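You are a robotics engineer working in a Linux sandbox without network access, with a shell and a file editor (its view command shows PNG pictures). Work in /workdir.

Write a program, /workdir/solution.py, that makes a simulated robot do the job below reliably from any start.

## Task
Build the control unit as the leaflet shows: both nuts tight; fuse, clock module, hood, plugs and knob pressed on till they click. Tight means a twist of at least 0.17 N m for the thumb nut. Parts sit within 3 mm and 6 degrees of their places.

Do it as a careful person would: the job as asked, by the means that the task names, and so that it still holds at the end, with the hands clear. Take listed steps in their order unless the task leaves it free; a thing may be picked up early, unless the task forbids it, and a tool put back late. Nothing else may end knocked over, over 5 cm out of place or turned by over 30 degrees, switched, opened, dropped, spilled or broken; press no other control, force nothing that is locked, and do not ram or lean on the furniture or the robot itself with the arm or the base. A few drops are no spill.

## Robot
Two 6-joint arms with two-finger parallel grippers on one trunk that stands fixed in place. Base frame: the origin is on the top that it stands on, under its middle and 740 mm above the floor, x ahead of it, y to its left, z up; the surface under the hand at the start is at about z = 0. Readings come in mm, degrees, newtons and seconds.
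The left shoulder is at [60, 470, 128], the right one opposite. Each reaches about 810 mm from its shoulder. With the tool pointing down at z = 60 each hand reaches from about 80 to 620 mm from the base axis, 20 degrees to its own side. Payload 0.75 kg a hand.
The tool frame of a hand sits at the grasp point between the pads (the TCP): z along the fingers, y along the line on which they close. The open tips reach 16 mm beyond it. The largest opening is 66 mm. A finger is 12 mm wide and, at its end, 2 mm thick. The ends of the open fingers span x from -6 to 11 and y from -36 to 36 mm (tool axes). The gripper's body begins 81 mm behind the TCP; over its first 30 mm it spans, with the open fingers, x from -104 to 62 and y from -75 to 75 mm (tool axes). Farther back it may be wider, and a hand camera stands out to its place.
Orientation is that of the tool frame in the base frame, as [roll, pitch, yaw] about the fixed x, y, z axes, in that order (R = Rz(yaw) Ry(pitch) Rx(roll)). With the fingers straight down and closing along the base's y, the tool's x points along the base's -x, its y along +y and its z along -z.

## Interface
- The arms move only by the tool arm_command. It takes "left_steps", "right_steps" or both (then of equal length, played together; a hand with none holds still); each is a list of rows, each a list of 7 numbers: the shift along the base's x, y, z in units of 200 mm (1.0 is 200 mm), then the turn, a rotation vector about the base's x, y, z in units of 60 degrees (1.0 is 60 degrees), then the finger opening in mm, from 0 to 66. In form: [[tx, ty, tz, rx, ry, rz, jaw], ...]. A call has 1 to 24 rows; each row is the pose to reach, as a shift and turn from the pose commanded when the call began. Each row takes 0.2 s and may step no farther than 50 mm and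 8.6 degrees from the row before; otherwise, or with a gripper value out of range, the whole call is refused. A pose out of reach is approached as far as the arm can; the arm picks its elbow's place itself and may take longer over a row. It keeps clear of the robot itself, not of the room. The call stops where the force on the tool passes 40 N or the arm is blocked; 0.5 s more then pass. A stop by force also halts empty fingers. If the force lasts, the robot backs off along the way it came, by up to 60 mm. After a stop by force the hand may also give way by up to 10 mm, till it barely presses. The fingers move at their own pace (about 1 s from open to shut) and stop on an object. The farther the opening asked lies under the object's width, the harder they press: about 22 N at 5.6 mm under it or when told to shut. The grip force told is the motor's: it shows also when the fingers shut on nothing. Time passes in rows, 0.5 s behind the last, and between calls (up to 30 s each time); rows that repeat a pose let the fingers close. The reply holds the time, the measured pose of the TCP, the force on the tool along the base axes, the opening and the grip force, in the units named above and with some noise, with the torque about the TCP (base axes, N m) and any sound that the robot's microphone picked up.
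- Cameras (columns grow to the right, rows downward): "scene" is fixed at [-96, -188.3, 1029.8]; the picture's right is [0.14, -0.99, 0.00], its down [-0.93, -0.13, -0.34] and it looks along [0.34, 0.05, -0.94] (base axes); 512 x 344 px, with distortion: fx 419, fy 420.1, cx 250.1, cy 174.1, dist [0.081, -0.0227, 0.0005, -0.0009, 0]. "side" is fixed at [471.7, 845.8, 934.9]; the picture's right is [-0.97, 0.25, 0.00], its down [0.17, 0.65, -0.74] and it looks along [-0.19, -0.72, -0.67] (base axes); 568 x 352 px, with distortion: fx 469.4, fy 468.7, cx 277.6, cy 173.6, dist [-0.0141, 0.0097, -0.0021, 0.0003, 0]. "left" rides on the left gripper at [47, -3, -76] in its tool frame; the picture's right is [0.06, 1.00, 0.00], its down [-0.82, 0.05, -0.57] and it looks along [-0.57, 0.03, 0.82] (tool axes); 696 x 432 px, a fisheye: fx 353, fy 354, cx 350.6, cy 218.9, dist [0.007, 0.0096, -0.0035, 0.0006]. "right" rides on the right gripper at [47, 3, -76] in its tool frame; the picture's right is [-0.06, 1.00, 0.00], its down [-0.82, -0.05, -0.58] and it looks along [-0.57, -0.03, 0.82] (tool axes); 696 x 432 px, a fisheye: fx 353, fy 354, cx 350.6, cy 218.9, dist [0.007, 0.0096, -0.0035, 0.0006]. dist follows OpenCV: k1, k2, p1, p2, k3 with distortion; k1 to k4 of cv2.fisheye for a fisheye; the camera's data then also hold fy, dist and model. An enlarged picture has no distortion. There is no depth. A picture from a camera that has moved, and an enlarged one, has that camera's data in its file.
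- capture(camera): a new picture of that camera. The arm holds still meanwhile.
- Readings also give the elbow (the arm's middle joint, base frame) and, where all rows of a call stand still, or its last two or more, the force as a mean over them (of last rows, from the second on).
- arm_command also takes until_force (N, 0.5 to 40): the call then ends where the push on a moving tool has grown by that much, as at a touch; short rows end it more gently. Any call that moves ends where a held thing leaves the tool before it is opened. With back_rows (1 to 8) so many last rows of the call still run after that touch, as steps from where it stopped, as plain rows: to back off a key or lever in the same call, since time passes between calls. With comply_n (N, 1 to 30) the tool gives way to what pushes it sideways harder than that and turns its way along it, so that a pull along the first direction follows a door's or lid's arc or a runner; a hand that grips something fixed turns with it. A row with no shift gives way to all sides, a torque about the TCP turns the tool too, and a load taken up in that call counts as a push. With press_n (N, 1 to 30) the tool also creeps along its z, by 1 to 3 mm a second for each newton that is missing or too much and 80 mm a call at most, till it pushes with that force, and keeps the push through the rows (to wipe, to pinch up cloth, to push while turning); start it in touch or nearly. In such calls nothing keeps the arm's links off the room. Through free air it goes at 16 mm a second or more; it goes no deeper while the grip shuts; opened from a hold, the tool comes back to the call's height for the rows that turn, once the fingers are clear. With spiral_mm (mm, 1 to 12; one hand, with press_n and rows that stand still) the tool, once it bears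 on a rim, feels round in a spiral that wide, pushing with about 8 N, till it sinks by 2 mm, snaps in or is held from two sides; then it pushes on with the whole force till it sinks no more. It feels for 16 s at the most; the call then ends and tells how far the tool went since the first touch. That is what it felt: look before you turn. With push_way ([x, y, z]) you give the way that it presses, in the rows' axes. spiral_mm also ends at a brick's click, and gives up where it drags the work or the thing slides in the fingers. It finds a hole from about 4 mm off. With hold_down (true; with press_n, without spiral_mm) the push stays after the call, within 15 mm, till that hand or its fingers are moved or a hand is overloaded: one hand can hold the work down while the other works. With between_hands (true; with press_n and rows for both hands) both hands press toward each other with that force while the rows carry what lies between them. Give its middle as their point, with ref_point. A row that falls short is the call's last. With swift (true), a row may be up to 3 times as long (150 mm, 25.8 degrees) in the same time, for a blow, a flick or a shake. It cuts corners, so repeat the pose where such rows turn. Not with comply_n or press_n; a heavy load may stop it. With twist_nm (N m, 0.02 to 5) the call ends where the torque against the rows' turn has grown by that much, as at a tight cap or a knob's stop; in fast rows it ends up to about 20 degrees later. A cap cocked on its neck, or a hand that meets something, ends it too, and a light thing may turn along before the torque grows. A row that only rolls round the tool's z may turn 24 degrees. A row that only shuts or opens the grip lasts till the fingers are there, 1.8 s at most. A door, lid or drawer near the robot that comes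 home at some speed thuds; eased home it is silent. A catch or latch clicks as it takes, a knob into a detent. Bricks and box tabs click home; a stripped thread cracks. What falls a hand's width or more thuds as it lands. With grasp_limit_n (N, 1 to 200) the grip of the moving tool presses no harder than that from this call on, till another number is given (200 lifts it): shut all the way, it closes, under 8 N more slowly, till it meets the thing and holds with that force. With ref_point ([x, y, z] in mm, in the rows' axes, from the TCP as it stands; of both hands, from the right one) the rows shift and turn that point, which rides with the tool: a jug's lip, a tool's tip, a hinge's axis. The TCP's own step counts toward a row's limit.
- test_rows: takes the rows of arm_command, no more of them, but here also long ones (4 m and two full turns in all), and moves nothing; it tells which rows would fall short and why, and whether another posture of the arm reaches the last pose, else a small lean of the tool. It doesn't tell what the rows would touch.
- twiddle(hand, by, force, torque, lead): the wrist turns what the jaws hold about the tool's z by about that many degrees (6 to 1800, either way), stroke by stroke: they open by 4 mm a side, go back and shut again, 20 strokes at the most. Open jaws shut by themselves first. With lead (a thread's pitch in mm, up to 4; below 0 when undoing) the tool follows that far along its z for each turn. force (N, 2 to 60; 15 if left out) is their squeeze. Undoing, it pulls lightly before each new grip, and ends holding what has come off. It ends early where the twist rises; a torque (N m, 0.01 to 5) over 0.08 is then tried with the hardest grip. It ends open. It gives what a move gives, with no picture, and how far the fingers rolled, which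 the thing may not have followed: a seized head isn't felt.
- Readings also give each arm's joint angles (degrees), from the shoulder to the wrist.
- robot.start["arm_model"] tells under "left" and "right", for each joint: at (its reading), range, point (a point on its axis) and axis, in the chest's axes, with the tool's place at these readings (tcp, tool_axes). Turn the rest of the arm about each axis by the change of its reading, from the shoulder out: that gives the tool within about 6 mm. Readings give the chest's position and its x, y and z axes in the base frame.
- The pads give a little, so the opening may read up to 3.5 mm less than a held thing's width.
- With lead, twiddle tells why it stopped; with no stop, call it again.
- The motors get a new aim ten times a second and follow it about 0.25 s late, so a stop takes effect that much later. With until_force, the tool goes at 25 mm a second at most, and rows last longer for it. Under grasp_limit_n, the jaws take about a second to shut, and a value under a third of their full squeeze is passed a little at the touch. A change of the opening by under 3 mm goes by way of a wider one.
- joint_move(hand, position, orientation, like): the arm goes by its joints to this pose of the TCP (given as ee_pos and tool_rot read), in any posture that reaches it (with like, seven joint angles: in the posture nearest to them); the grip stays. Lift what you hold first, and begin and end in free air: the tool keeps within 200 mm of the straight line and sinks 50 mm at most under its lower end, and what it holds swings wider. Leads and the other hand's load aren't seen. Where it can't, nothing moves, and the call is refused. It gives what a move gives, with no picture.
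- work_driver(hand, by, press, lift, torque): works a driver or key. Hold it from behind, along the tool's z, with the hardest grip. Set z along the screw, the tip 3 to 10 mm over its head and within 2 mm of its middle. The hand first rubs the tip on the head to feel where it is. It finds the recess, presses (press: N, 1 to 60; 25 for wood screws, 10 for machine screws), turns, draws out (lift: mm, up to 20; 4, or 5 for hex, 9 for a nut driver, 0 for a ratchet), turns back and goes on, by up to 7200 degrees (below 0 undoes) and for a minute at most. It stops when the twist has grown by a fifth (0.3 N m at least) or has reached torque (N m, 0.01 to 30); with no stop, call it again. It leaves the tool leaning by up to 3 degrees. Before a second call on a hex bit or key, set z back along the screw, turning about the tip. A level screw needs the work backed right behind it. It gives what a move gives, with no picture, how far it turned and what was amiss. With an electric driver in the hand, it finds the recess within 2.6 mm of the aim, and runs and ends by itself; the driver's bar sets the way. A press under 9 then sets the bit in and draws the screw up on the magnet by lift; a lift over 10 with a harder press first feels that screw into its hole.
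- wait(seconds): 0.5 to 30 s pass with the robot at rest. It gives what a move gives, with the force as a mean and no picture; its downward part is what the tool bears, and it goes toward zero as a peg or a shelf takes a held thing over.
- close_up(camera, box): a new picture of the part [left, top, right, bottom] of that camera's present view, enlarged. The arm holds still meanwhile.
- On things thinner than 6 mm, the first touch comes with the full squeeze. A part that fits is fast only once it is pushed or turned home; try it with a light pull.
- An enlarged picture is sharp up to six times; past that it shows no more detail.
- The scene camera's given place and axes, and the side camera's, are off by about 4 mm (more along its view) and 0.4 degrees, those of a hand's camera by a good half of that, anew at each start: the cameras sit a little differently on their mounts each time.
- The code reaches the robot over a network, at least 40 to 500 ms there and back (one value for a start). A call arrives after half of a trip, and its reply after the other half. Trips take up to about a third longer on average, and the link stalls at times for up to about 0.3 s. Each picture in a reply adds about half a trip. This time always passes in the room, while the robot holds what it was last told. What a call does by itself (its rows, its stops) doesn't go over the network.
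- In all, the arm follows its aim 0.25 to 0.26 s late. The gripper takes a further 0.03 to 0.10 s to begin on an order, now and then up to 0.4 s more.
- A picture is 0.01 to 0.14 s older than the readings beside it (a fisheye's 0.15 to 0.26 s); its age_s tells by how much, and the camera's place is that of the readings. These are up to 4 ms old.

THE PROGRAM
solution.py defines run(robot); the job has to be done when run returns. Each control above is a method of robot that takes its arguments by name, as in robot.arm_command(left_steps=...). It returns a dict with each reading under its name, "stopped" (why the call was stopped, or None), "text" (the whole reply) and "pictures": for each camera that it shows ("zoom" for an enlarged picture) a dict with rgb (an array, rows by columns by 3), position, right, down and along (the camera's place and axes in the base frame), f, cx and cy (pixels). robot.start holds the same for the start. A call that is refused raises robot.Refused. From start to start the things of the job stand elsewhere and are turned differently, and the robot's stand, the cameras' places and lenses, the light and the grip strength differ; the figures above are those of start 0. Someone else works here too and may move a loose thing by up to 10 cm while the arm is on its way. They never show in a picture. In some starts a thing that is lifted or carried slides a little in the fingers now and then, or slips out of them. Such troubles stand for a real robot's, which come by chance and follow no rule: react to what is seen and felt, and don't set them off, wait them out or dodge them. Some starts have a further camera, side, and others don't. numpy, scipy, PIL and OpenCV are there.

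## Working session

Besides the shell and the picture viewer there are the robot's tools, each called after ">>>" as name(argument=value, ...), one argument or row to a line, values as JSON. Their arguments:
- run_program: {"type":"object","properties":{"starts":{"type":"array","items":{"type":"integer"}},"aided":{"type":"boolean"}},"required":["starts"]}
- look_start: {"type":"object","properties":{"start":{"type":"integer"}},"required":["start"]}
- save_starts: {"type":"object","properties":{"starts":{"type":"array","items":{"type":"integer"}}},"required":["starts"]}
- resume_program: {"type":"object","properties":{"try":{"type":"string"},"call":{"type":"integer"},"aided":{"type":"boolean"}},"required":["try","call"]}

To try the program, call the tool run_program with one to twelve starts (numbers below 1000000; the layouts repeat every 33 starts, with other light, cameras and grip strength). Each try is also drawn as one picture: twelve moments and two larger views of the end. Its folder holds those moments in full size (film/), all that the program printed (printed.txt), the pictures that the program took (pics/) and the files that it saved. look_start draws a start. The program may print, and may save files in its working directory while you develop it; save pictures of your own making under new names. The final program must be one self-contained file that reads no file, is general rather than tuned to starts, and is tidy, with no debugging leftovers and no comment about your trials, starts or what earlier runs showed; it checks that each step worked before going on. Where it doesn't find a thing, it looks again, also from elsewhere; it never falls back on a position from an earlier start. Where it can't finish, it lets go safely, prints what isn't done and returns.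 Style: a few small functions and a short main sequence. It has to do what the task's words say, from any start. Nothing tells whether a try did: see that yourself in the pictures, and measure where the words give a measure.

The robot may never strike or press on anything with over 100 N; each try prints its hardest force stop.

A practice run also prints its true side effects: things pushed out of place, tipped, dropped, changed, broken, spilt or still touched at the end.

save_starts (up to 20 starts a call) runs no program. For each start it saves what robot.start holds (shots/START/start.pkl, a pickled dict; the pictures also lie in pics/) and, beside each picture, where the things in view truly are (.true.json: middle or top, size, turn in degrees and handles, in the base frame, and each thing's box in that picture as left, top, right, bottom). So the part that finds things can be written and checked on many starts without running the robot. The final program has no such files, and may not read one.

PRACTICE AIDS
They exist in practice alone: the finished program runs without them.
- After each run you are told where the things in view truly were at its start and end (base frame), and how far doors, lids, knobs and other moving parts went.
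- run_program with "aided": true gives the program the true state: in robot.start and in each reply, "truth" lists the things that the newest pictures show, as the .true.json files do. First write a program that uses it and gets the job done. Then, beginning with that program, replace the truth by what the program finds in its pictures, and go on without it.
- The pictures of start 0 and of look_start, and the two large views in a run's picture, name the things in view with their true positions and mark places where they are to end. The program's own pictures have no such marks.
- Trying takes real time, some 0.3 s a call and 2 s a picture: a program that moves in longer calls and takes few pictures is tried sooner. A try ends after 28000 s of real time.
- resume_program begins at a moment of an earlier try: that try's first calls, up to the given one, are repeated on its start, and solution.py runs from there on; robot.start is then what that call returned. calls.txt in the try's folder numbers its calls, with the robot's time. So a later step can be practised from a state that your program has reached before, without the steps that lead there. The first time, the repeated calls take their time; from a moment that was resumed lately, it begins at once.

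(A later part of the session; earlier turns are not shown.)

```bash
cd /workdir; cat src/f_arms.py src/g_calibration.py src/h_survey.py
```

```text
# ---------------------------------------------------------------- arms

FRICTION = np.array([0.2, 0.25, 0.52, 0.17, 0.22, 0.25])  # degrees by which each joint trails its aim
SHOULDER_FRICTION = np.array([0, 0.0011, 0, 0, 0, 0])  # more for each mm of reach
STIFFNESS = np.array([5000, 4700, 5000, 1100, 1200, 1100])  # of the joints, in N mm for each degree
STRIDE, LONGEST_ROW = np.array([44, 7.8]), np.array([49.5, 8.5])  # shift and turn


def strides(start, end, stride):
    return (np.linalg.norm(gap(start, end).reshape(2, 3), axis=1) / stride).max()


class Trouble(Exception):
    """A step did not work."""


class Arm:
    """One arm with its camera. Poses going in and out are true ones, not readings."""

    def __init__(self, robot, side):
        self.robot, self.side, self.reply = robot, side, robot.start
        self.shoulder = np.array(robot.start['arm_model'][side]['point'][1]) + [0, 0, robot.start['chest position'][2]]
        self.lens = robot.start['pictures'][side]
        self.mount = shift(47, 2.8 if side == 'right' else -2.8, -75.8)
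        self.mount[:3, :3] = (inverse(self.reading) @ picture_axes(self.lens))[:3, :3]
        self.errors, self.ways, self.jaw, self.clicks = np.zeros(15), np.zeros(6), 66, 0
        self.held = self.origin = None  # the thing in the fingers, in the tool's axes, and the pose that it was taken from
        self.grey = None  # the bench's colour in this camera
        self.edge = -585  # the y of the bench's right edge, the nearest possible till it is seen; a wall stands just beyond
        self.push = 0  # the downward force that the aim allows for
        self.take_bearings()

    def read(self, name):
        return self.reply[f'{self.side}_{name}']

    @property
    def reading(self):
        pose = shift(*self.read('ee_pos'))
        pose[:3, :3] = Rotation.from_euler('xyz', self.read('tool_rot'), degrees=True).as_matrix()
        return pose

    @property
    def pose(self):
        return self.truly(self.reading, self.errors)

    @property
    def load(self):
        return self.read('contact_force')[2]

    @property
    def twist(self):
        return self.read('torque')[2]

    @property
    def give(self):
        """The step by which the tool gives way for each newton that pushes it up."""
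        q = joints(self.shoulder, self.reading)
        slopes = np.array([gap(forward(self.shoulder, q), forward(self.shoulder, q + degree)) for degree in np.eye(6)])
        return slopes.T @ (np.degrees(slopes[:, 2]) / STIFFNESS)

    def reach(self, points):
        return np.linalg.norm((points - self.shoulder)[..., :2], axis=-1)

    def truly(self, reading, errors):
        return forward(self.shoulder + errors[12:], joints(self.shoulder, reading) + errors[:6])

    def angles(self, pose):
        """What the joints read at a true pose."""
        return joints(self.shoulder + self.errors[12:], pose) - self.errors[:6]

    def camera(self, reading, errors):
        return self.truly(reading, errors) @ shift(*errors[6:9]) @ self.mount @ turn(errors[9:12])

    def ask(self, control, **options):
        reply = getattr(self.robot, control)(**options)
        self.clicks += reply['text'].count('snap')
        heard(reply)  #DBG
        return reply

    def call(self, control, **options):
        self.reply = self.ask(control, **options)

    def aim_for(self, q):
        """The command that brings the joints to q: each is aimed ahead by what friction holds it back."""
        self.ways, self.wanted = np.clip(self.ways + (q - self.wanted) / 0.04, -1, 1), q
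        reach = 300 * (np.sin(np.radians(q[1] + 11)) + np.sin(np.radians(q[1] + q[2])))
        return forward(self.shoulder, q + 0.9 * self.ways * (FRICTION + SHOULDER_FRICTION * reach))

    def take_bearings(self):
        """Counts further moves from where the free arm has come to rest."""
        self.wanted = joints(self.shoulder, self.reading)
        self.aim = self.aim_for(self.wanted)

    def play(self, aims, jaw=None, **options):
        """Sends the commands as rows; one that is too long becomes two."""
        self.jaw, poses = self.jaw if jaw is None else float(np.clip(jaw, 0, 66)), []
        for before, aim in zip([self.aim, *aims], aims):
            parts = int(strides(before, aim, LONGEST_ROW)) + 1
            poses += [nudged(before, gap(before, aim) * (part + 1) / parts) for part in range(parts)]
        for first in range(0, len(poses), 20):
            rows = [[*map(float, gap(self.aim, pose) / np.repeat([200, 60], 3)), self.jaw] for pose in poses[first:first + 20]]
            self.call('arm_command', **{f'{self.side}_steps': rows}, **options)
            self.aim = poses[first:first + 20][-1]
            if self.reply['stopped']:
                self.take_bearings()
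                raise Trouble(f'the {self.side} arm was stopped: {self.reply["stopped"]}')

    def follow(self, route, jaw=None, stride=STRIDE):
        """Runs along route(0..1), given in joint angles, with a soft start and stop."""
        poses = [forward(self.shoulder, route(t)) for t in np.linspace(0, 1, 13)]
        rows = 12 * max(strides(a, b, stride) for a, b in zip(poses, poses[1:]))
        pace = np.cumsum([0.5] + [1] * int(rows) + [0.4, 0.1])
        self.push = 0
        self.play([self.aim_for(route(t)) for t in pace / pace[-1]], jaw)
        self.take_bearings()

    def swing(self, pose, jaw=None):
        """Goes by the joints through free air."""
        start, end = self.wanted, self.angles(pose)
        self.follow(lambda t: start + t * (end - start), jaw)

    def slide(self, pose, jaw=None, speed=200):
        """Goes in a straight line through free air, at so many mm a second."""
        start = self.pose
        self.follow(lambda t: self.angles(nudged(start, t * gap(start, pose))), jaw, STRIDE * speed / 200)

    def shove(self, step, speed=40):
        """Moves the aim on from where it is. What stops the tool feels about 1.5 N for each mm that is left."""
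        pace = np.cumsum([0.5] + [1] * int(np.linalg.norm(step[:3]) / speed / 0.2) + [0.4, 0.1, 0])
        self.play([nudged(self.aim, t * step) for t in pace / pace[-1]])

    def sink(self, depth, push, speed=40):
        """Lowers the aim, and moves it aside by as much as the joints give way sideways under that push."""
        step, self.push = (self.push - push) * self.give, push
        self.shove(np.r_[step[:2], -depth, step[3:]], speed)

    def roll(self, degrees, stride, **options):
        """Turns the last joint alone, by so much a row; tells whether that met resistance."""
        count = int(abs(degrees) / stride) + 1
        for rows in np.array_split(np.arange(count), count // 24 + 1):
            turns = np.outer(rows - rows[0] + 1, self.aim[:3, 2]) * degrees / count
            self.call('arm_command', **{f'{self.side}_steps': [[0, 0, 0, *map(float, row / 60), self.jaw] for row in turns]}, **options)
            if self.reply['stopped'] or options and self.twist > 0.2:
                break
        self.take_bearings()
        return bool(self.reply['stopped']) or self.twist > 0.2

    def bear(self, height, force, stride=5):
        """Goes down till the tool is at that height, or bears with that force, or something clicks."""
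        clicks = self.clicks
        for _ in range(12):
            left = self.pose[2, 3] - height
            if left < 0.6 or self.load > force or self.clicks > clicks:
                return
            depth, before = np.clip(left + 0.5, 2, stride), self.pose  #DBG
            depth = np.clip(left + 0.5, 2, stride)
            self.sink(depth, (self.load - 3 + min(depth, 5) / self.give[2]) * (self.load > 5), 5 * stride)
            log('  bear', self.pose[2, 3] - height, self.read('contact_force'), gap(before, self.pose)[:2])  #DBG

    def ease(self):
        """Stops pressing."""
        if self.load > 5 or self.push:
            self.sink((3 - self.load) * self.give[2], 0)
        self.take_bearings()

    def creep(self, pose, steps):
        """Comes down to the pose in short steps, each making up for the last; gives how far aside it ends."""
        held = self.held or Thing(SHAPES['spacer'], shift(*PAD))
        outward = (pose[:3, 3] - self.shoulder) * [1, 1, 0]
        sideways = np.cross(Z, unit(outward))
        for left in range(steps, -1, -1):
            miss = gap(self.pose @ held.pose, pose @ held.pose)
            if left:
                spin = -self.past_friction(5, -miss[5], np.degrees(0.3 / held.shape.radius), 1)
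                step = miss[:3] - np.cross(np.radians(miss[5]) * (spin != 0) * Z, self.pose[:3, :3] @ held.pose[:3, 3])
                aside = self.past_friction(0, step @ sideways, 0.35, np.radians(np.linalg.norm(outward)))
                self.shove(np.r_[aside * sideways + 0.6 * (step @ unit(outward)) * unit(outward) + Z * step[2] / left, spin * Z], 60)
            log('  creep', miss, np.array([miss[:3] @ unit(outward), miss[:3] @ sideways]))  #DBG
        return np.linalg.norm(miss[:2]) + np.radians(abs(miss[5])) * held.shape.radius * 0.75

    def past_friction(self, joint, miss, tolerance, scale):
        """The shift of aim that makes up for a miss; the scale is what one degree of the joint does."""
        if abs(miss) < tolerance:
            return 0
        before, self.ways[joint] = self.ways[joint], np.sign(miss)
        return miss + scale * FRICTION[joint] * (self.ways[joint] - before)

    def grip(self, jaw, **options):
        self.play([self.aim], jaw, **options)
        self.take_bearings()

    def view(self, picture):
        reading = picture_axes(picture) @ inverse(self.mount)
        reading[:3, 3] = self.reading[:3, 3]
        view = View(picture, self.camera(reading, self.errors))
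        view.arm, view.reading, view.tool = self, reading, self.truly(reading, self.errors)
        view.jaw = round(self.read('opening'))  #DBG
        view.cover = [Thing(fingers(round(self.read('opening'))), view.tool)]
        view.cover += [self.held.at(view.tool @ self.held.pose)] if self.held else []
        return view

    def snapshot(self):
        return self.view(self.ask('capture', camera=self.side)['pictures'][self.side])

    def close_up(self, points, margin=1.2):
        """An enlarged picture that takes in the points."""
        pixels = View(self.lens, self.camera(self.reading, self.errors)).pixels(points)
        middle = (pixels.min(0) + pixels.max(0)) / 2
        half = np.clip(margin * np.ptp(pixels, axis=0).max() / 2, 60, 260)
        low = np.clip(middle - half, 0, LENS_SIZE - 40)
        box = np.r_[low, np.clip(middle + half, low + 40, LENS_SIZE)]
        return self.view(self.ask('close_up', camera=self.side, box=[int(v) for v in box])['pictures']['zoom'])


def tool_pose(place, heading, pitch=0, roll=0):
    """The tool pointing down, with the camera looking toward the heading; pitch makes it look steeper."""
    return shift(*place) @ turn(Z * heading) @ turn(X * roll) @ turn(Y * pitch) @ DOWN


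def leeway(arm, tools):
    """How many degrees the joints keep from their ends, and, at 4 mm for a degree, hand and elbow from the wall."""
    q = arm.angles(tools)
    elbow = arm.shoulder[1] + 300 * np.sin(np.radians(q[..., 1])) * np.sin(np.radians(q[..., 0]))
    outermost = (tools[..., 1, :3] @ hand(66, 66).corners.T).min(-1) + tools[..., 1, 3]
    wall = np.minimum(outermost + 20, elbow - 25) - arm.edge
    return np.minimum(np.minimum(q - JOINT_RANGE[:, 0], JOINT_RANGE[:, 1] - q).min(-1), wall / 4)


# ---------------------------------------------------------------- calibration

# Joint offsets, the camera's shift and turn on its mount, the shoulder's shift.
ERROR_SPREAD = np.array([0.7, 0.4, 0.4, 3, 3, 3, 2.5, 2.5, 2.5, 0.25, 0.25, 0.25, 2, 2, 1.5])


def features(view, mask):
    grey = cv2.cvtColor(view.rgb, cv2.COLOR_RGB2GRAY)
    keys, marks = cv2.SIFT_create(contrastThreshold=0.02, enable_precise_upscale=True).detectAndCompute(grey, mask)
    small = [i for i, key in enumerate(keys) if key.size < 12]
    return view.rays([keys[i].pt for i in small]), unit(np.sqrt(marks[small]))


def matches(first, second):
    likeness = first[1] @ second[1].T
    best, top = likeness.argmax(1), np.partition(likeness, -2, axis=1)[:, -2:]
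    sure = (1 - top[:, 1] < 0.5 * (1 - top[:, 0])) & (likeness.argmax(0)[best] == np.arange(len(best)))
    return first[0][sure], second[0][best[sure]]


def clear_mask(views):
    """The pixels that the black fingers leave free."""
    brightest = np.max([view.rgb.max(2) for view in views], axis=0)
    free = cv2.GaussianBlur(brightest, (0, 0), 1.5) > 0.5 * np.median(brightest[:120])
    return cv2.erode(free.astype(np.uint8), np.ones((7, 7)))


def calibrate(arms, views):
    """Finds the joints' offsets and the cameras' mounts at which the rays to the same features meet; gives where they do."""
    masks = {arm: clear_mask([view for view in views if view.arm is arm]) for arm in arms}
    found = [features(view, masks[view.arm]) for view in views]
    pairs = [(i, j, *matches(found[i], found[j])) for i, j in itertools.combinations(range(len(views)), 2)]
    pairs = [pair for pair in pairs if len(pair[2]) >= 8]

    def cameras(errors):
        return [view.arm.camera(view.reading, errors.reshape(len(arms), -1)[arms.index(view.arm)]) for view in views]

    def sights(errors):
        poses = cameras(errors)
        a = np.vstack([rays @ poses[i][:3, :3].T for i, _, rays, _ in pairs])
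        b = np.vstack([rays @ poses[j][:3, :3].T for _, j, _, rays in pairs])
        eyes = np.repeat([[poses[i][:3, 3], poses[j][:3, 3]] for i, j, _, _ in pairs], [len(p[2]) for p in pairs], axis=0)
        return a, b, eyes[:, 0], eyes[:, 1] - eyes[:, 0]

    def misses(errors):
        a, b, _, t = sights(errors)
        across = np.cross(a, t)
        return 353 * (across * b).sum(1) / np.sqrt((across ** 2).sum(1) + (np.cross(b, t) ** 2).sum(1))

    spread = np.tile(ERROR_SPREAD, len(arms))
    errors = np.zeros(len(spread))
    for round_ in range(16):
        scale, miss = max(0.3, 25 * 0.67 ** round_), misses(errors)
        if round_ % 3 == 0:
            slope = np.array([(misses(errors + 1e-3 * d) - miss) / 1e-3 for d in np.eye(len(errors))]).T
        weight = 1 / (1 + (miss / scale) ** 2) ** 2 / (2 * scale) ** 2
        errors -= np.linalg.solve(slope.T @ (slope * weight[:, None]) + np.diag(spread ** -2.0),
                                  slope.T @ (weight * miss) + errors / spread ** 2)
    if np.mean(abs(miss) < 1) < 0.3:
        raise Trouble('the pictures do not agree on where the arms are')
    for arm, own in zip(arms, errors.reshape(len(arms), -1)):
        arm.errors = own
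    for view, pose in zip(views, cameras(errors)):
        view.pose, view.mask = pose, masks[view.arm]
        view.cover = [view.cover[0].at(view.arm.truly(view.reading, view.arm.errors))]
    print('calibration', errors.round(2).reshape(len(arms), -1), (abs(miss) < 0.6).sum(), len(miss))  #DBG
    a, b, eye, t = sights(errors)
    normal = np.cross(a, b)
    depth = (np.cross(t, b) * normal).sum(1) / (normal ** 2).sum(1)
    return (eye + depth[:, None] * a)[(abs(miss) < 0.7) & (np.linalg.norm(normal, axis=1) > 0.15) & (depth > 0)]


def bench_grey(views):
    """The colour that the bench has in these views."""
    grid, colours = MAP[35:235:4, 90:490:4].reshape(-1, 3), []
    for view in views:
        columns, rows = view.pixels(grid[view.shows(grid) & (unit(view.eye - grid)[:, 2] > 0.62)]).astype(int).T
        colours.append(view.rgb[rows, columns][view.mask[rows, columns] > 0])
    return np.median(np.vstack(colours), axis=0)


def bench_edge(views):
    """The y at which the bench ends on the right: there its grey gives way to the wall's."""
    grid = np.stack(np.mgrid[160:560:5, -550:-760:-2, 0:1], -1)[:, :, 0]
    shades = np.vstack([np.where(view.shows(grid), np.log(view.tones(view.pixels(grid), 1).mean(2) + 0.1), np.nan) for view in views])
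    return grid[0, 4:-4, 1][np.nanargmax(abs(np.nanmedian(shades[:, 8:] - shades[:, :-8], axis=0)))]


# ---------------------------------------------------------------- survey

PARKED = {'left': (300, 380, 230, -20, 0, 0), 'right': (300, -380, 230, 20, 0, 0)}
SURVEY = {
    'left': [(310, 220, 240, 80, 35, -20), (320, 110, 260, 50, 35, -10), (220, 60, 250, 0, 30, -20), (340, 110, 240, -50, 5, 10),
             (310, 180, 260, -90, 25, 10), (380, 50, 260, 170, 35, 0), (280, 20, 250, 165, 25, 10), (250, 200, 210, -150, 25, 0),
             (380, 280, 220, -60, 10, 0)],
    'right': [(320, -330, 250, 60, 20, 0), (380, -370, 250, 150, 35, 0), (290, -230, 250, -170, 15, 0), (290, -50, 260, -170, 35, -10),
              (300, -50, 230, -40, 30, -10), (240, -300, 240, 20, 30, 10), (180, -280, 260, 10, 20, -15), (300, -440, 260, -140, 35, 10),
              (400, -380, 240, -120, 30, 10)],
}
# The heights at which a kind is looked for, and at how many places.
SOUGHT = {'hood': ([70], 5), 'rack': ([8], 3), 'fuse': ([5], 2), 'nut': ([13], 8), 'spacer': ([13, 22], 12)}


def park(arm):
    arm.swing(tool_pose(PARKED[arm.side][:3], *PARKED[arm.side][3:]))


def survey(arms, aside):
    """Pictures of the whole bench from both hands."""
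    views = []
    for arm in arms:
        park(arm)
    for arm in arms:
        for station in SURVEY[arm.side]:
            arm.swing(tool_pose(station[:3] + aside, *station[3:]), jaw=66)
            arm.call('wait', seconds=0.5)
            views.append(arm.snapshot())
        park(arm)
    return views


def leaflets(points):
    """The two sheets that lean back behind the work, side by side, from the features seen on them."""
    points = points[(points[:, 0] > 460) & (points[:, 2] > 32)]
    tall = np.sort(points[points[:, 2] > 85, 1])
    between = tall[2:-2][np.diff(tall[2:-2]).argmax():][:2].mean()
    for side in (-1, 1):
        x, y, z = points[side * (points[:, 1] - between) > 0].T
        feet = np.c_[x - z * np.tan(np.radians(30)), y, 0 * z]
        poses = [shift(*foot) @ turn(Z * heading) for foot in feet[::len(feet) // 30 + 1] for heading in range(-15, 16)]
        pose = max(poses, key=lambda pose: (abs(apply(inverse(pose), feet)[:, 0]) < 3).sum())
        across, along, _ = apply(inverse(pose), feet).T
        yield Thing(SHAPES['leaflet'], pose @ shift(0, side * (np.sort(side * along[abs(across) < 3])[1] + 200), 0), 'leaflet')


def candidates(kinds, views, known, level):
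    """The credit and the thing at each of the likeliest places for one of these kinds."""
    relief, tall = Relief(known), [thing for thing in known if thing.shape.size[2] > 75]
    furniture = Relief([thing for thing in known if thing.kind in FURNITURE])
    surface = MAP + Z * np.minimum(furniture.heights[furniture.cells(MAP.reshape(-1, 3))], 14).reshape(*MAP.shape[:2], 1)
    for sought in set(kinds) - {'knob'} | ({'nut', 'spacer'} if 'knob' in kinds else set()):
        heights, count = SOUGHT.get(sought, ([13], 2))
        maps = [from_above(views, (surface if SHAPES[sought].small else MAP + Z * level) + Z * height, tall) for height in heights]
        for place, heading in patches(sought, maps, open_ground(sought, known))[:count]:
            near = best_views(views, place + Z * (level + heights[0]))
            for kind in set(kinds) & {sought, 'knob' * (sought in ROUND)} if len(near) > 1 else []:
                score, thing = search(kind, near, place + Z * level, attitudes(kind, heading), known, relief)
                yield score, settled(thing, relief)


def take_stock(views, wanted, known, doubted=(), level=0):
    """Finds things of the wanted kinds among the known ones: the large one by one, then the small, the surest first."""
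    def near(thing, others):
        return sum(np.linalg.norm(thing.centre - other.centre) < 12 for other in others)

    found, wanted = [], list(wanted)
    for kinds in [[kind] for kind in wanted if not SHAPES[kind].small] + [[kind for kind in wanted if SHAPES[kind].small]]:
        rated = [pair for pair in candidates(kinds, views, known + found, level) if pair[0] > 0.15]
        for score, thing in sorted(rated, key=lambda pair: -pair[0] / (1 + near(pair[1], [t for t in doubted if t.kind == pair[1].kind]))):
            thing.dbg = (score, not near(thing, known + found) and thing.kind in wanted); take_stock.__dict__.setdefault('found', []).append((score, thing))  #DBG
            if thing.kind in wanted and not near(thing, known + found):
                found.append(thing)
                wanted.remove(thing.kind)
    return found
```

```bash
cd /workdir; cat src/i_planning.py src/j_bench.py
```

```text
# ---------------------------------------------------------------- planning a move

# Where a part may be pinched: the point, the direction of closing (none for any diameter) and the width; the two best first.
GRIPS = {
    'supply board': [((-32, 3, 10), X, 23.7), ((-32, 3, 10), Y, 21.8)],
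    'logic board': [((38, 6, 9.5), X, 15.8), ((38, 6, 9.5), Y, 18.4), ((4, 3, 7.3), Y, 10.8)],
    'display board': [((-15, 1.6, 12), Y, 37.9), ((-16, -10, 12), X, 31.6), ((-15, 14, 12), X, 26)],
    'hood': [((x, 0, 64), Y, 58) for x in (0, -25, 25)],
    'spacer': [((0, 0, 14), None, 14), ((0, 0, 11), Z, 22)],
    'nut': [((0, 0, 10), None, 23.8)],
    'knob': [((0, 0, 9), None, 21.7), ((0, 0, 8), Z, 16)],
    'fuse': [((0, 0, 15), X, 18.7), ((0, 0, 15), Y, 4.8), ((0, 0, 1), X, 14.3), ((4.6, 0, 9.7), Z, 18.6), ((-4.6, 0, 9.7), Z, 18.6)],
    'clock module': [((0, 0, 14), Y, 13.5), ((0, 0, 14), X, 23.4)],
    'green plug': [((0, 0, 19.5), Y, 12.6), ((0, 0, 19.5), X, 23.6)],
    'orange plug': [((0, 0, 19.5), Y, 12.6), ((0, 0, 19.5), X, 18.5)],
}
PAD = np.array([3.4, 0, 10.5])  # in the tool's axes; the pad reaches 5 mm farther to the tip and to each side
TIP = np.array([3.4, 0, 15.5])
TILTS = (0, 12, 25, 35, 45, 55, 70, 90, 110, 125, 135, 145, 160, 180)
STEEPEST, TRAVEL_HEIGHT = 57, 120
STAND = 100  # the radius of an arm's stand
PICKING_REACH, FITTING_REACH = 650, 600  # farther out an arm is too unsteady


@dataclass
class Grasp:
    """The tool's pose in the axes of the thing that it holds."""
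    arm: Arm
    pose: np.ndarray
    width: float
    opening: float
    cost: float


class Relief:
    """How high things stand on the bench, mm by mm."""
    CORNER, SIZE = np.array([-200, -800]), (1000, 1650)

    def __init__(self, things):
        self.heights = np.zeros(self.SIZE, np.float32)
        for corner, tops in [thing.relief for thing in things]:
            i, j = corner - self.CORNER
            part = self.heights[i:i + tops.shape[0], j:j + tops.shape[1]]
            np.maximum(part, tops, out=part)
        self.widened = functools.cache(lambda spare, heights=self.heights: cv2.dilate(heights, np.ones((2 * spare + 1,) * 2)))

    def cells(self, points):
        return tuple(np.clip(np.rint(points[:, :2] - self.CORNER), 0, np.array(self.SIZE) - 1).astype(int).T)

    def clears(self, points, spare):
        """Whether the points can come straight down to where they are, with so many mm to spare on all sides."""
        return (points[:, 2] - self.widened(max(spare, 0))[self.cells(points)]).min() > min(spare, 0)


def spins(kind):
    """The turns after which a part looks the same."""
    ends = [np.eye(4), shift(0, 0, 22) @ turn(Y * 180)] if kind == 'spacer' else [np.eye(4)]
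    step = 15 if kind in ROUND else 180 if SHAPES[kind].small else 360
    return np.array([turn(Z * spin) @ end for spin in range(0, 360, step) for end in ends])


def lean(tools):
    """How awkwardly the tool leans."""
    tilt = angle(tools[..., :3, 2], -Z)
    return np.where(tilt < STEEPEST, tilt / 15 + 12 * abs(tools[..., 2, 1]), np.inf)


def strain(arm, tools, start):
    """A cost for running the joints near their ends or far from the angles at the start, and the hand near its stand."""
    margin = np.minimum(leeway(arm, tools), leeway(arm, raised(tools, 40)))
    hull = hand_points(66, 66)[::61] @ tools[:, :2, :3].transpose(0, 2, 1) + tools[:, None, :2, 3]
    margin = np.minimum(margin, (np.linalg.norm(hull - arm.shoulder[:2], axis=2).min(1) - STAND) / 2)
    return np.where(margin > 3, 12 / np.maximum(margin, 3) + abs(arm.angles(tools) - start).max(-1) / 150, np.inf)


@functools.cache
def pinches(kind):
    """Poses of the tool, in the part's axes, that pinch it, with the widths and the costs."""
    tilts = [tilt for tilt in range(-179, 181) if abs(tilt) in TILTS[:None if SHAPES[kind].small else 3 + (kind == 'hood')]]
    found = []
    for rank, (point, closing, width) in enumerate(GRIPS[kind]):
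        across = [turn(Z * spin)[:3, 1] for spin in range(0, 360, 15)] if closing is None else [closing, -closing]
        for way, tilt in itertools.product(across, tilts):
            found.append((shift(*point) @ align(Y, way) @ turn(Y * tilt) @ DOWN @ shift(*-PAD), width, 3 * (rank > 1 or rank > 0 and kind in ('hood', 'display board'))))
    return tuple(map(np.array, zip(*found)))


def grasps(thing, arms, relief, spare):
    """The ways to pick the thing up with so much room to spare, the handiest first."""
    poses, widths, costs = pinches(thing.kind)
    up, floor, found = thing.pose[2, :3], thing.corners[:, 2].min(), []
    tools = thing.pose @ turn(Z * np.degrees(np.arctan2(up[1], up[0])) * (thing.kind in ROUND)) @ poses
    costs = costs + lean(tools) + np.array([strain(arm, tools, arm.wanted) for arm in arms])
    for i in np.flatnonzero((costs.min(0) < np.inf) & (abs(tools[:, 2, 1]) < 0.6)):
        for margin, extra in itertools.product((12, 7), (0, 0.9, 2, 4)):
            opening = min(widths[i] + margin, 66)
            points = apply(tools[i], hand_points(opening, widths[i]))
            lift = max(floor + 0.6 - points[:, 2].min(), 0) + extra
            if lift * abs(tools[i, 2, :3]).max() < 4.5 and relief.clears(points + Z * lift, spare):
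                pose = inverse(thing.pose) @ raised(tools[i], lift)
                found += [Grasp(arm, pose, widths[i], opening, cost + extra / 3 + 9 / margin)
                          for arm, cost in zip(arms, costs[:, i]) if cost < np.inf]
                break
    return sorted(found, key=lambda grasp: grasp.cost)


def moves(thing, options, relief, spare):
    """The grasps and poses to leave the thing at that the hand has room for, the cheapest first.

    Each option is a grasp with a stack of poses and their costs.
    """
    rated = []
    for grasp, poses, costs in options:
        tools = poses @ grasp.pose
        costs = costs + grasp.cost + 1.5 * lean(tools) + strain(grasp.arm, tools, grasp.arm.angles(thing.pose @ grasp.pose))
        rated += [(cost, grasp, pose) for cost, pose in zip(costs, poses) if cost < np.inf]
    for _, grasp, pose in sorted(rated, key=lambda option: option[0])[:3000]:
        if relief.clears(apply(pose @ grasp.pose, hand_points(grasp.width + 6, grasp.width)), spare):
            yield grasp, pose


def turns_left(kind, up):
    """How many quarter turns a part that rests with this direction up still needs."""
    tilt = angle(up, Z)
    return round((abs(tilt - 90) if kind == 'fuse' else min(tilt, 180 - tilt) if kind == 'spacer' else tilt) / 90)


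def settings_down(thing, ways, spots):
    """Ways to lay the thing on a free spot, the more upright the better."""
    for grasp in ways:
        side = np.cross(grasp.pose[:3, 1], Z)
        ups = [Y, -Y] if thing.kind == 'fuse' else [Z, -Z, side, -side] if thing.shape.small else [Z]
        for up in ups if abs(grasp.pose[2, 1]) < 0.5 or thing.kind == 'fuse' else [-grasp.pose[:3, 2]]:
            if angle(up, -grasp.pose[:3, 2]) < STEEPEST:
                rest = align(up, Z) @ shift(*-thing.shape.centre)
                poses = turn(np.arange(0, 360, 30)[:, None] * Z) @ raised(rest, -thing.at(rest).corners[:, 2].min())
                yield from ((grasp, shift(*spot) @ poses, 20 * turns_left(thing.kind, up) + i / 3) for i, spot in enumerate(spots))


# ---------------------------------------------------------------- the bench

class Bench:
    """The arms and what is known of the things. The unit is the base with all that has been put on it."""

    def __init__(self, robot):
        self.arms = [Arm(robot, side) for side in ('left', 'right')]
        stands = [disc('any', *arm.shoulder[:2], 2 * STAND + 48, 0, 45) for arm in self.arms]
        mast = [disc('any', 0, 0, width, 0, height) for width, height in [(128, 45), (96, 120), (50, 400)]]
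        self.fixed = [Thing(Solid([block]), np.eye(4)) for block in stands + mast]
        self.furniture, self.loose, self.unit = [], [], [Thing(SHAPES['base'], np.eye(4), 'base')]
        self.doubted, self.busy = [], None  # things that a close look did not bear out; the arm last at work
        self.brought = self.threaded = False  # whether the part in work has been taken to the unit; a nut, seen down its thread
        self.random, self.failures = np.random.default_rng(0), 0  # after failures, other ways are tried

    @property
    def base(self):
        return self.unit[0]

    @property
    def top(self):
        return [thing for thing in self.unit if not thing.shape.small][-1]

    @property
    def clicks(self):
        return sum(arm.clicks for arm in self.arms)

    @property
    def strictness(self):
        """Glare can make a thing look doubtful each time, so less is asked of one that new surveys find again."""
        return max(1 - 0.08 * self.failures, 0.75)

    def arms_for(self, point, reach=0):
        """The nearer arm, and the other too if it is within that reach."""
        arms = sorted(self.arms, key=lambda arm: arm.reach(point))
        return arms[:1 + (arms[1].reach(point) < reach)]

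    def things(self, but=None):
        return [thing for thing in self.fixed + self.furniture + self.loose + self.unit if thing is not but]

    def relief(self, but=None):
        return Relief(self.things(but))

    def survey(self, parts, place):
        """Looks over the whole bench for the furniture, the unit and these parts; the first may be at its place by now."""
        self.make_way()
        views = survey(self.arms, self.random.uniform(-20, 20, 3) * [1, 1, 0.5] * (self.failures > 1))
        if self.arms[0].grey is None:
            self.fixed += leaflets(calibrate(self.arms, views))
            for arm in self.arms:
                arm.grey = bench_grey([view for view in views if view.arm is arm])
            self.arms[1].edge = bench_edge([view for view in views if view.arm is self.arms[1]])
            log('edge', self.arms[1].edge)  #DBG
        dump_views(views)  #DBG
        self.furniture = take_stock(views, ['tray', 'foam'], self.fixed)
        self.furniture += [Thing(SHAPES['jig'], shift(285, thing.pose[1, 3], 0)) for thing in self.furniture if thing.kind == 'foam']
        self.find_unit(views, [self.top] + [Thing(SHAPES[kind], self.base.pose @ place, kind) for kind in parts[:1] if not SHAPES[kind].small])
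        found = take_stock(views, sorted(parts, key=lambda kind: kind != 'hood') + ['rack'], self.fixed + self.furniture + self.unit, self.doubted)
        self.furniture += [thing for thing in found if thing.kind == 'rack']
        self.loose = [thing for thing in found if thing.kind != 'rack']
        log('survey', *['%s:%.2f' % (t.kind[:4], t.dbg[0]) for t in self.furniture + self.loose if t.kind])  #DBG

    def find_unit(self, views, tops):
        """Finds the unit by one of the things that may be uppermost on it."""
        for top in tops:
            for seen_top in take_stock(views, [top.kind], self.fixed + self.furniture, level=top.pose[2, 3]):
                if abs(seen_top.pose[2, 3] - top.pose[2, 3]) < 4:
                    self.unit = carried(self.unit, self.base.pose, levelled(seen_top.pose))
                    return
        if not self.base.pose[:2, 3].any():
            raise Trouble('the base is not to be seen')

    def track(self, views, part=None):
        """Finds the unit anew in close views, for it slides on the bench. The part may be on it."""
        guesses = [self.unit + [part]] * bool(part) + [self.unit] * (not part or not part.shape.small)
        offsets = sorted(itertools.product((0, -8, 8), (0, -8, 8), (0, -6, 6)), key=np.linalg.norm)
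        found = []
        for (x, y, spin), guess in itertools.product(offsets, guesses):
            things = carried(guess, self.base.pose, levelled(self.base.pose) @ shift(x, y, 0) @ turn(Z * spin))
            large = things[:1] + [thing for thing in things[1:] if not thing.shape.small][-1:]
            others = [thing for thing in things if thing not in large]
            fitted = fit(large, views, 5, others, spread=(3, 3, 0.7, 0.2, 0.2, 3))
            found.append((outline(fitted[-1], views, [*others, *fitted]), fitted[0].pose))
            if found[-1][0] > 0.6:
                break
        score, pose = max(found, key=lambda pair: pair[0])
        log('track', gap(self.base.pose, pose), pose[2, 3], len(found), found[0][0], score, pic=(views[-1], [*views[-1].cover[1:], *carried(guesses[0], self.base.pose, pose)]))  #DBG
        if score < (0.33 if len(self.unit) == 1 else 0.4) * self.strictness:
            raise Trouble('the unit is not where it was')
        self.unit = carried(self.unit, self.base.pose, pose)

    def free_spots(self, thing, relief, count=5):
        """Open places that both arms reach, apart from each other."""
        grid = np.stack(np.meshgrid(np.arange(100, 420, 10), np.arange(-200, 120, 10), [0.0]), -1).reshape(-1, 3)
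        clear = cv2.distanceTransform(np.uint8(relief.heights < 1), cv2.DIST_L2, 5)[relief.cells(grid)] - thing.shape.radius
        reach = np.max([arm.reach(grid) for arm in self.arms], axis=0)
        worth = np.where(clear > 8, np.minimum(clear, 45) - np.maximum(reach - 490, 0) / 4, -np.inf)
        spots = []
        while len(spots) < count and worth.max() > -np.inf:
            spots.append(grid[worth.argmax()])
            worth[np.linalg.norm(grid - spots[-1], axis=1) < 50] = -np.inf
        return spots

    def sticks(self, thing):
        """Whether the thing's foot is sunk in the tray."""
        foot = thing.corners[thing.corners[:, 2] < thing.corners[:, 2].min() + 2]
        return thing.shape.small and foot[:, 2].max() < TRAY_TOP - 2 and any(
            (abs(tray.own(foot)[:, :2]) < tray.shape.size[:2] / 2 - 3).all() for tray in self.furniture if tray.kind == 'tray')

    def grasps(self, thing, relief, spare):
        """The ways to pick the thing up. Where it sticks, the hand should lean away to leave room for the other."""
        ways = grasps(thing, self.arms_for(thing.centre, PICKING_REACH if thing.shape.small else 999), relief, spare)
        for grasp in ways:
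            grasp.cost += self.random.uniform(0, 2 * self.failures)
        for grasp in ways if self.sticks(thing) else []:
            grasp.cost += 15 * max((thing.pose @ grasp.pose)[1, 2] * np.sign(grasp.arm.shoulder[1]), -0.55)
        return sorted(ways, key=lambda grasp: grasp.cost)

    def mounting(self, thing, goal, relief, spare):
        """The best grasp and pose for putting the thing at its goal; the camera should see it from above there."""
        poses, options = goal @ spins(thing.kind), []
        for grasp in self.grasps(thing, relief, spare):
            if grasp.arm in self.arms_for(goal[:3, 3], FITTING_REACH if thing.shape.small else 999):
                sight = angle((poses @ grasp.pose)[:, :3, :3] @ (grasp.arm.mount[:3, 3] - PAD), Z)
                options.append((grasp, poses, grasp.arm.reach(goal[:3, 3]) / 100 + np.maximum(sight - 50, 0) / 3))
        return next(moves(thing, options, relief, min(spare, 1)), None)

    def layings(self, thing, ways, relief):
        return moves(thing, settings_down(thing, ways, self.free_spots(thing, relief)), relief, 3)

    def plan(self, thing, goal):
        """A grasp, the pose to take the thing to, and whether that is the goal or only a spot to grasp it anew; or None."""
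        relief, left = self.relief(thing), turns_left(thing.kind, thing.pose[2, :3])
        for spare in (2, 0, -3):
            move = self.mounting(thing, goal, relief, spare)
            if move:
                return *move, True
            tried, helpful = [], []
            for grasp, pose in self.layings(thing, self.grasps(thing, relief, spare)[:60], relief):
                if len(tried) < 40 and not any(np.allclose(pose, other, atol=0.1) for other in tried):
                    tried.append(pose)
                    if self.mounting(thing.at(pose), goal, relief, 2):
                        return grasp, pose, False
                    after, away = turns_left(thing.kind, pose[2, :3]), np.linalg.norm(thing.at(pose).centre - thing.centre)
                    helpful += [(grasp, pose, False)] * bool(after < left or after == left > 0 and away > 30)
            if helpful:
                return helpful[0]

    def make_way(self, arm=None):
        """Parks the arm that was last at work, unless it is this one."""
        if self.busy not in (arm, None):
            lift(self.busy)
            park(self.busy)
        self.busy = arm

    def go(self, arm, pose, jaw=None):
        """Up, across and down to the pose."""
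        self.make_way(arm)
        lift(arm)
        arm.swing(perch(arm, pose), jaw)
        if not np.allclose(perch(arm, pose), pose):
            arm.slide(pose, speed=120)

    def look(self, arm, points, tool=None, jaw=66):
        """Enlarged pictures of the points from two sides, past the fingers, with the hand turned about as the given tool."""
        middle, size, views = (points.min(0) + points.max(0)) / 2, np.ptp(points, axis=0).max(), []
        height, core = max(TRAVEL_HEIGHT + 18, points[:, 2].max() + 0.5 * size), (points + middle) / 2
        start = arm.wanted if tool is None else arm.angles(tool)
        stations = np.array(list(itertools.product(range(0, 360, 15), (0, -12, 12), (10, -15, 90))))
        for side in (45, -45):
            poses = np.array([tool_pose([*middle[:2], height], heading, pitch) @ shift(back, side, 0) for heading, pitch, back in stations])
            hidden = [fingers(round(jaw)).hides(apply(inverse(pose), core), arm.mount[:3, 3]).mean() for pose in poses]
            costs = abs(stations[:, 2]) / 20 + 6 * np.array(hidden) + self.random.uniform(0, self.failures, len(poses))
            self.go(arm, handiest(arm, poses, start, costs), jaw)
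            views.append(arm.close_up(points, 1.2 + 25 / size))
        return views

    def examine(self, thing, goal):
        """Finds a loose part again from close by, with the hand that is likely to take it."""
        grasp = (self.plan(thing, goal) or [None])[0]
        views = (self.look(grasp.arm, thing.corners, thing.pose @ grasp.pose, grasp.opening) if grasp else
                 self.look(self.arms_for(thing.centre)[0], thing.corners))
        cover, relief = self.things(thing), self.relief(thing)
        fitted, = fit([thing], views, 8, cover)
        found = [(credit(fitted, views, cover, relief), fitted)]
        if thing.shape.small:
            place = np.r_[fitted.centre[:2], max(0, fitted.corners[:, 2].min() - 8)]
            found.append(search(thing.kind, views, place, attitudes(thing.kind, thorough=True), cover, relief))
        score, fitted = max(found, key=lambda pair: pair[0])
        fitted, = fit([fitted], views, 2, cover)
        log('examine', views[0].arm.side, gap(thing.pose, fitted.pose), 'tilt', angle(fitted.pose[:3, 2], Z), *[q for q, _ in found], 'o', outline(fitted, views, cover), settled(fitted, relief).centre - fitted.centre, pic=(views[1], [fitted]))  #DBG
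        if score < 0.22 * self.strictness or outline(fitted, views, cover) < 0.4 * self.strictness:
            self.doubted.append(thing)
            raise Trouble(f'the {thing.kind} is not where it was')
        fitted, = fit([settled(fitted, relief)], views[-1:], 2, cover, (2, 2, 0.1, 0.3, 0.3, 1))
        self.loose[self.loose.index(thing)] = fitted
        return fitted

    def strays(self, kind):
        """Looks for such a part lying on the unit."""
        views = self.look(self.arms_for(self.base.centre)[0], np.vstack([thing.corners for thing in self.unit]))
        level, heading = self.base.own(apply(self.top.pose, self.top.shape.blocks[0][2]))[0, 2], rotvec(self.base.pose)[2]
        if SHAPES[kind].small:
            places, turns = itertools.product(range(-72, 73, 24), (-12, 12), [level]), attitudes(kind, thorough=True)
        else:
            places, turns = [(0, 0, z) for z in np.arange(level, 80, 16)], sum((attitudes(kind, heading + spin) for spin in (-8, 0, 8)), [])
        relief = self.relief()
        found = [search(kind, views, place, turns, self.unit, relief) for place in apply(self.base.pose, list(places))]
        found = [(score, thing) for score, thing in found if all(np.linalg.norm(thing.centre - part.centre) > 9 for part in self.unit)]
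        log('strays', *[q for q, _ in found])  #DBG
        return [thing for score, thing in sorted(found, key=lambda pair: -pair[0])[:1] if score > 0.25]


def carried(things, start, end):
    """The things, moved along with a frame that goes from one pose to another."""
    return [thing.at(end @ inverse(start) @ thing.pose) for thing in things]


def levelled(pose):
    """The pose, set flat on the bench."""
    return shift(*pose[:2, 3], 0) @ turn(Z * np.degrees(np.arctan2(pose[1, 0], pose[0, 0])))


def handiest(arm, poses, start, costs=0):
    margin = leeway(arm, poses)
    cramped = np.maximum(8 - margin, 0) + 5 * np.maximum(-margin, 0)
    return poses[np.argmin(costs + lean(poses) + cramped + abs(arm.angles(poses) - start).max(1) / 40)]


def perch(arm, tool):
    """The pose above the given one from which the hand, and what it holds, can swing over everything."""
    outward = np.cross(Z, unit((tool[:3, 3] - arm.shoulder) * [1, 1, 0]))
    corners = np.vstack([hand(66, 66).corners] + ([arm.held.corners] if arm.held else []))
    poses = [nudged(tool, np.r_[0, 0, 0, tilt * outward]) for tilt in (0, 10, -10, 20, -20, 30)]
    poses = np.array([raised(pose, max(TRAVEL_HEIGHT - apply(pose, corners)[:, 2].min(), 0)) for pose in poses])
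    return poses[np.argmax(np.minimum(leeway(arm, poses), 2))]


def lift(arm):
    if strides(arm.pose, perch(arm, arm.pose), STRIDE) > 0.2:
        arm.slide(perch(arm, arm.pose))
```

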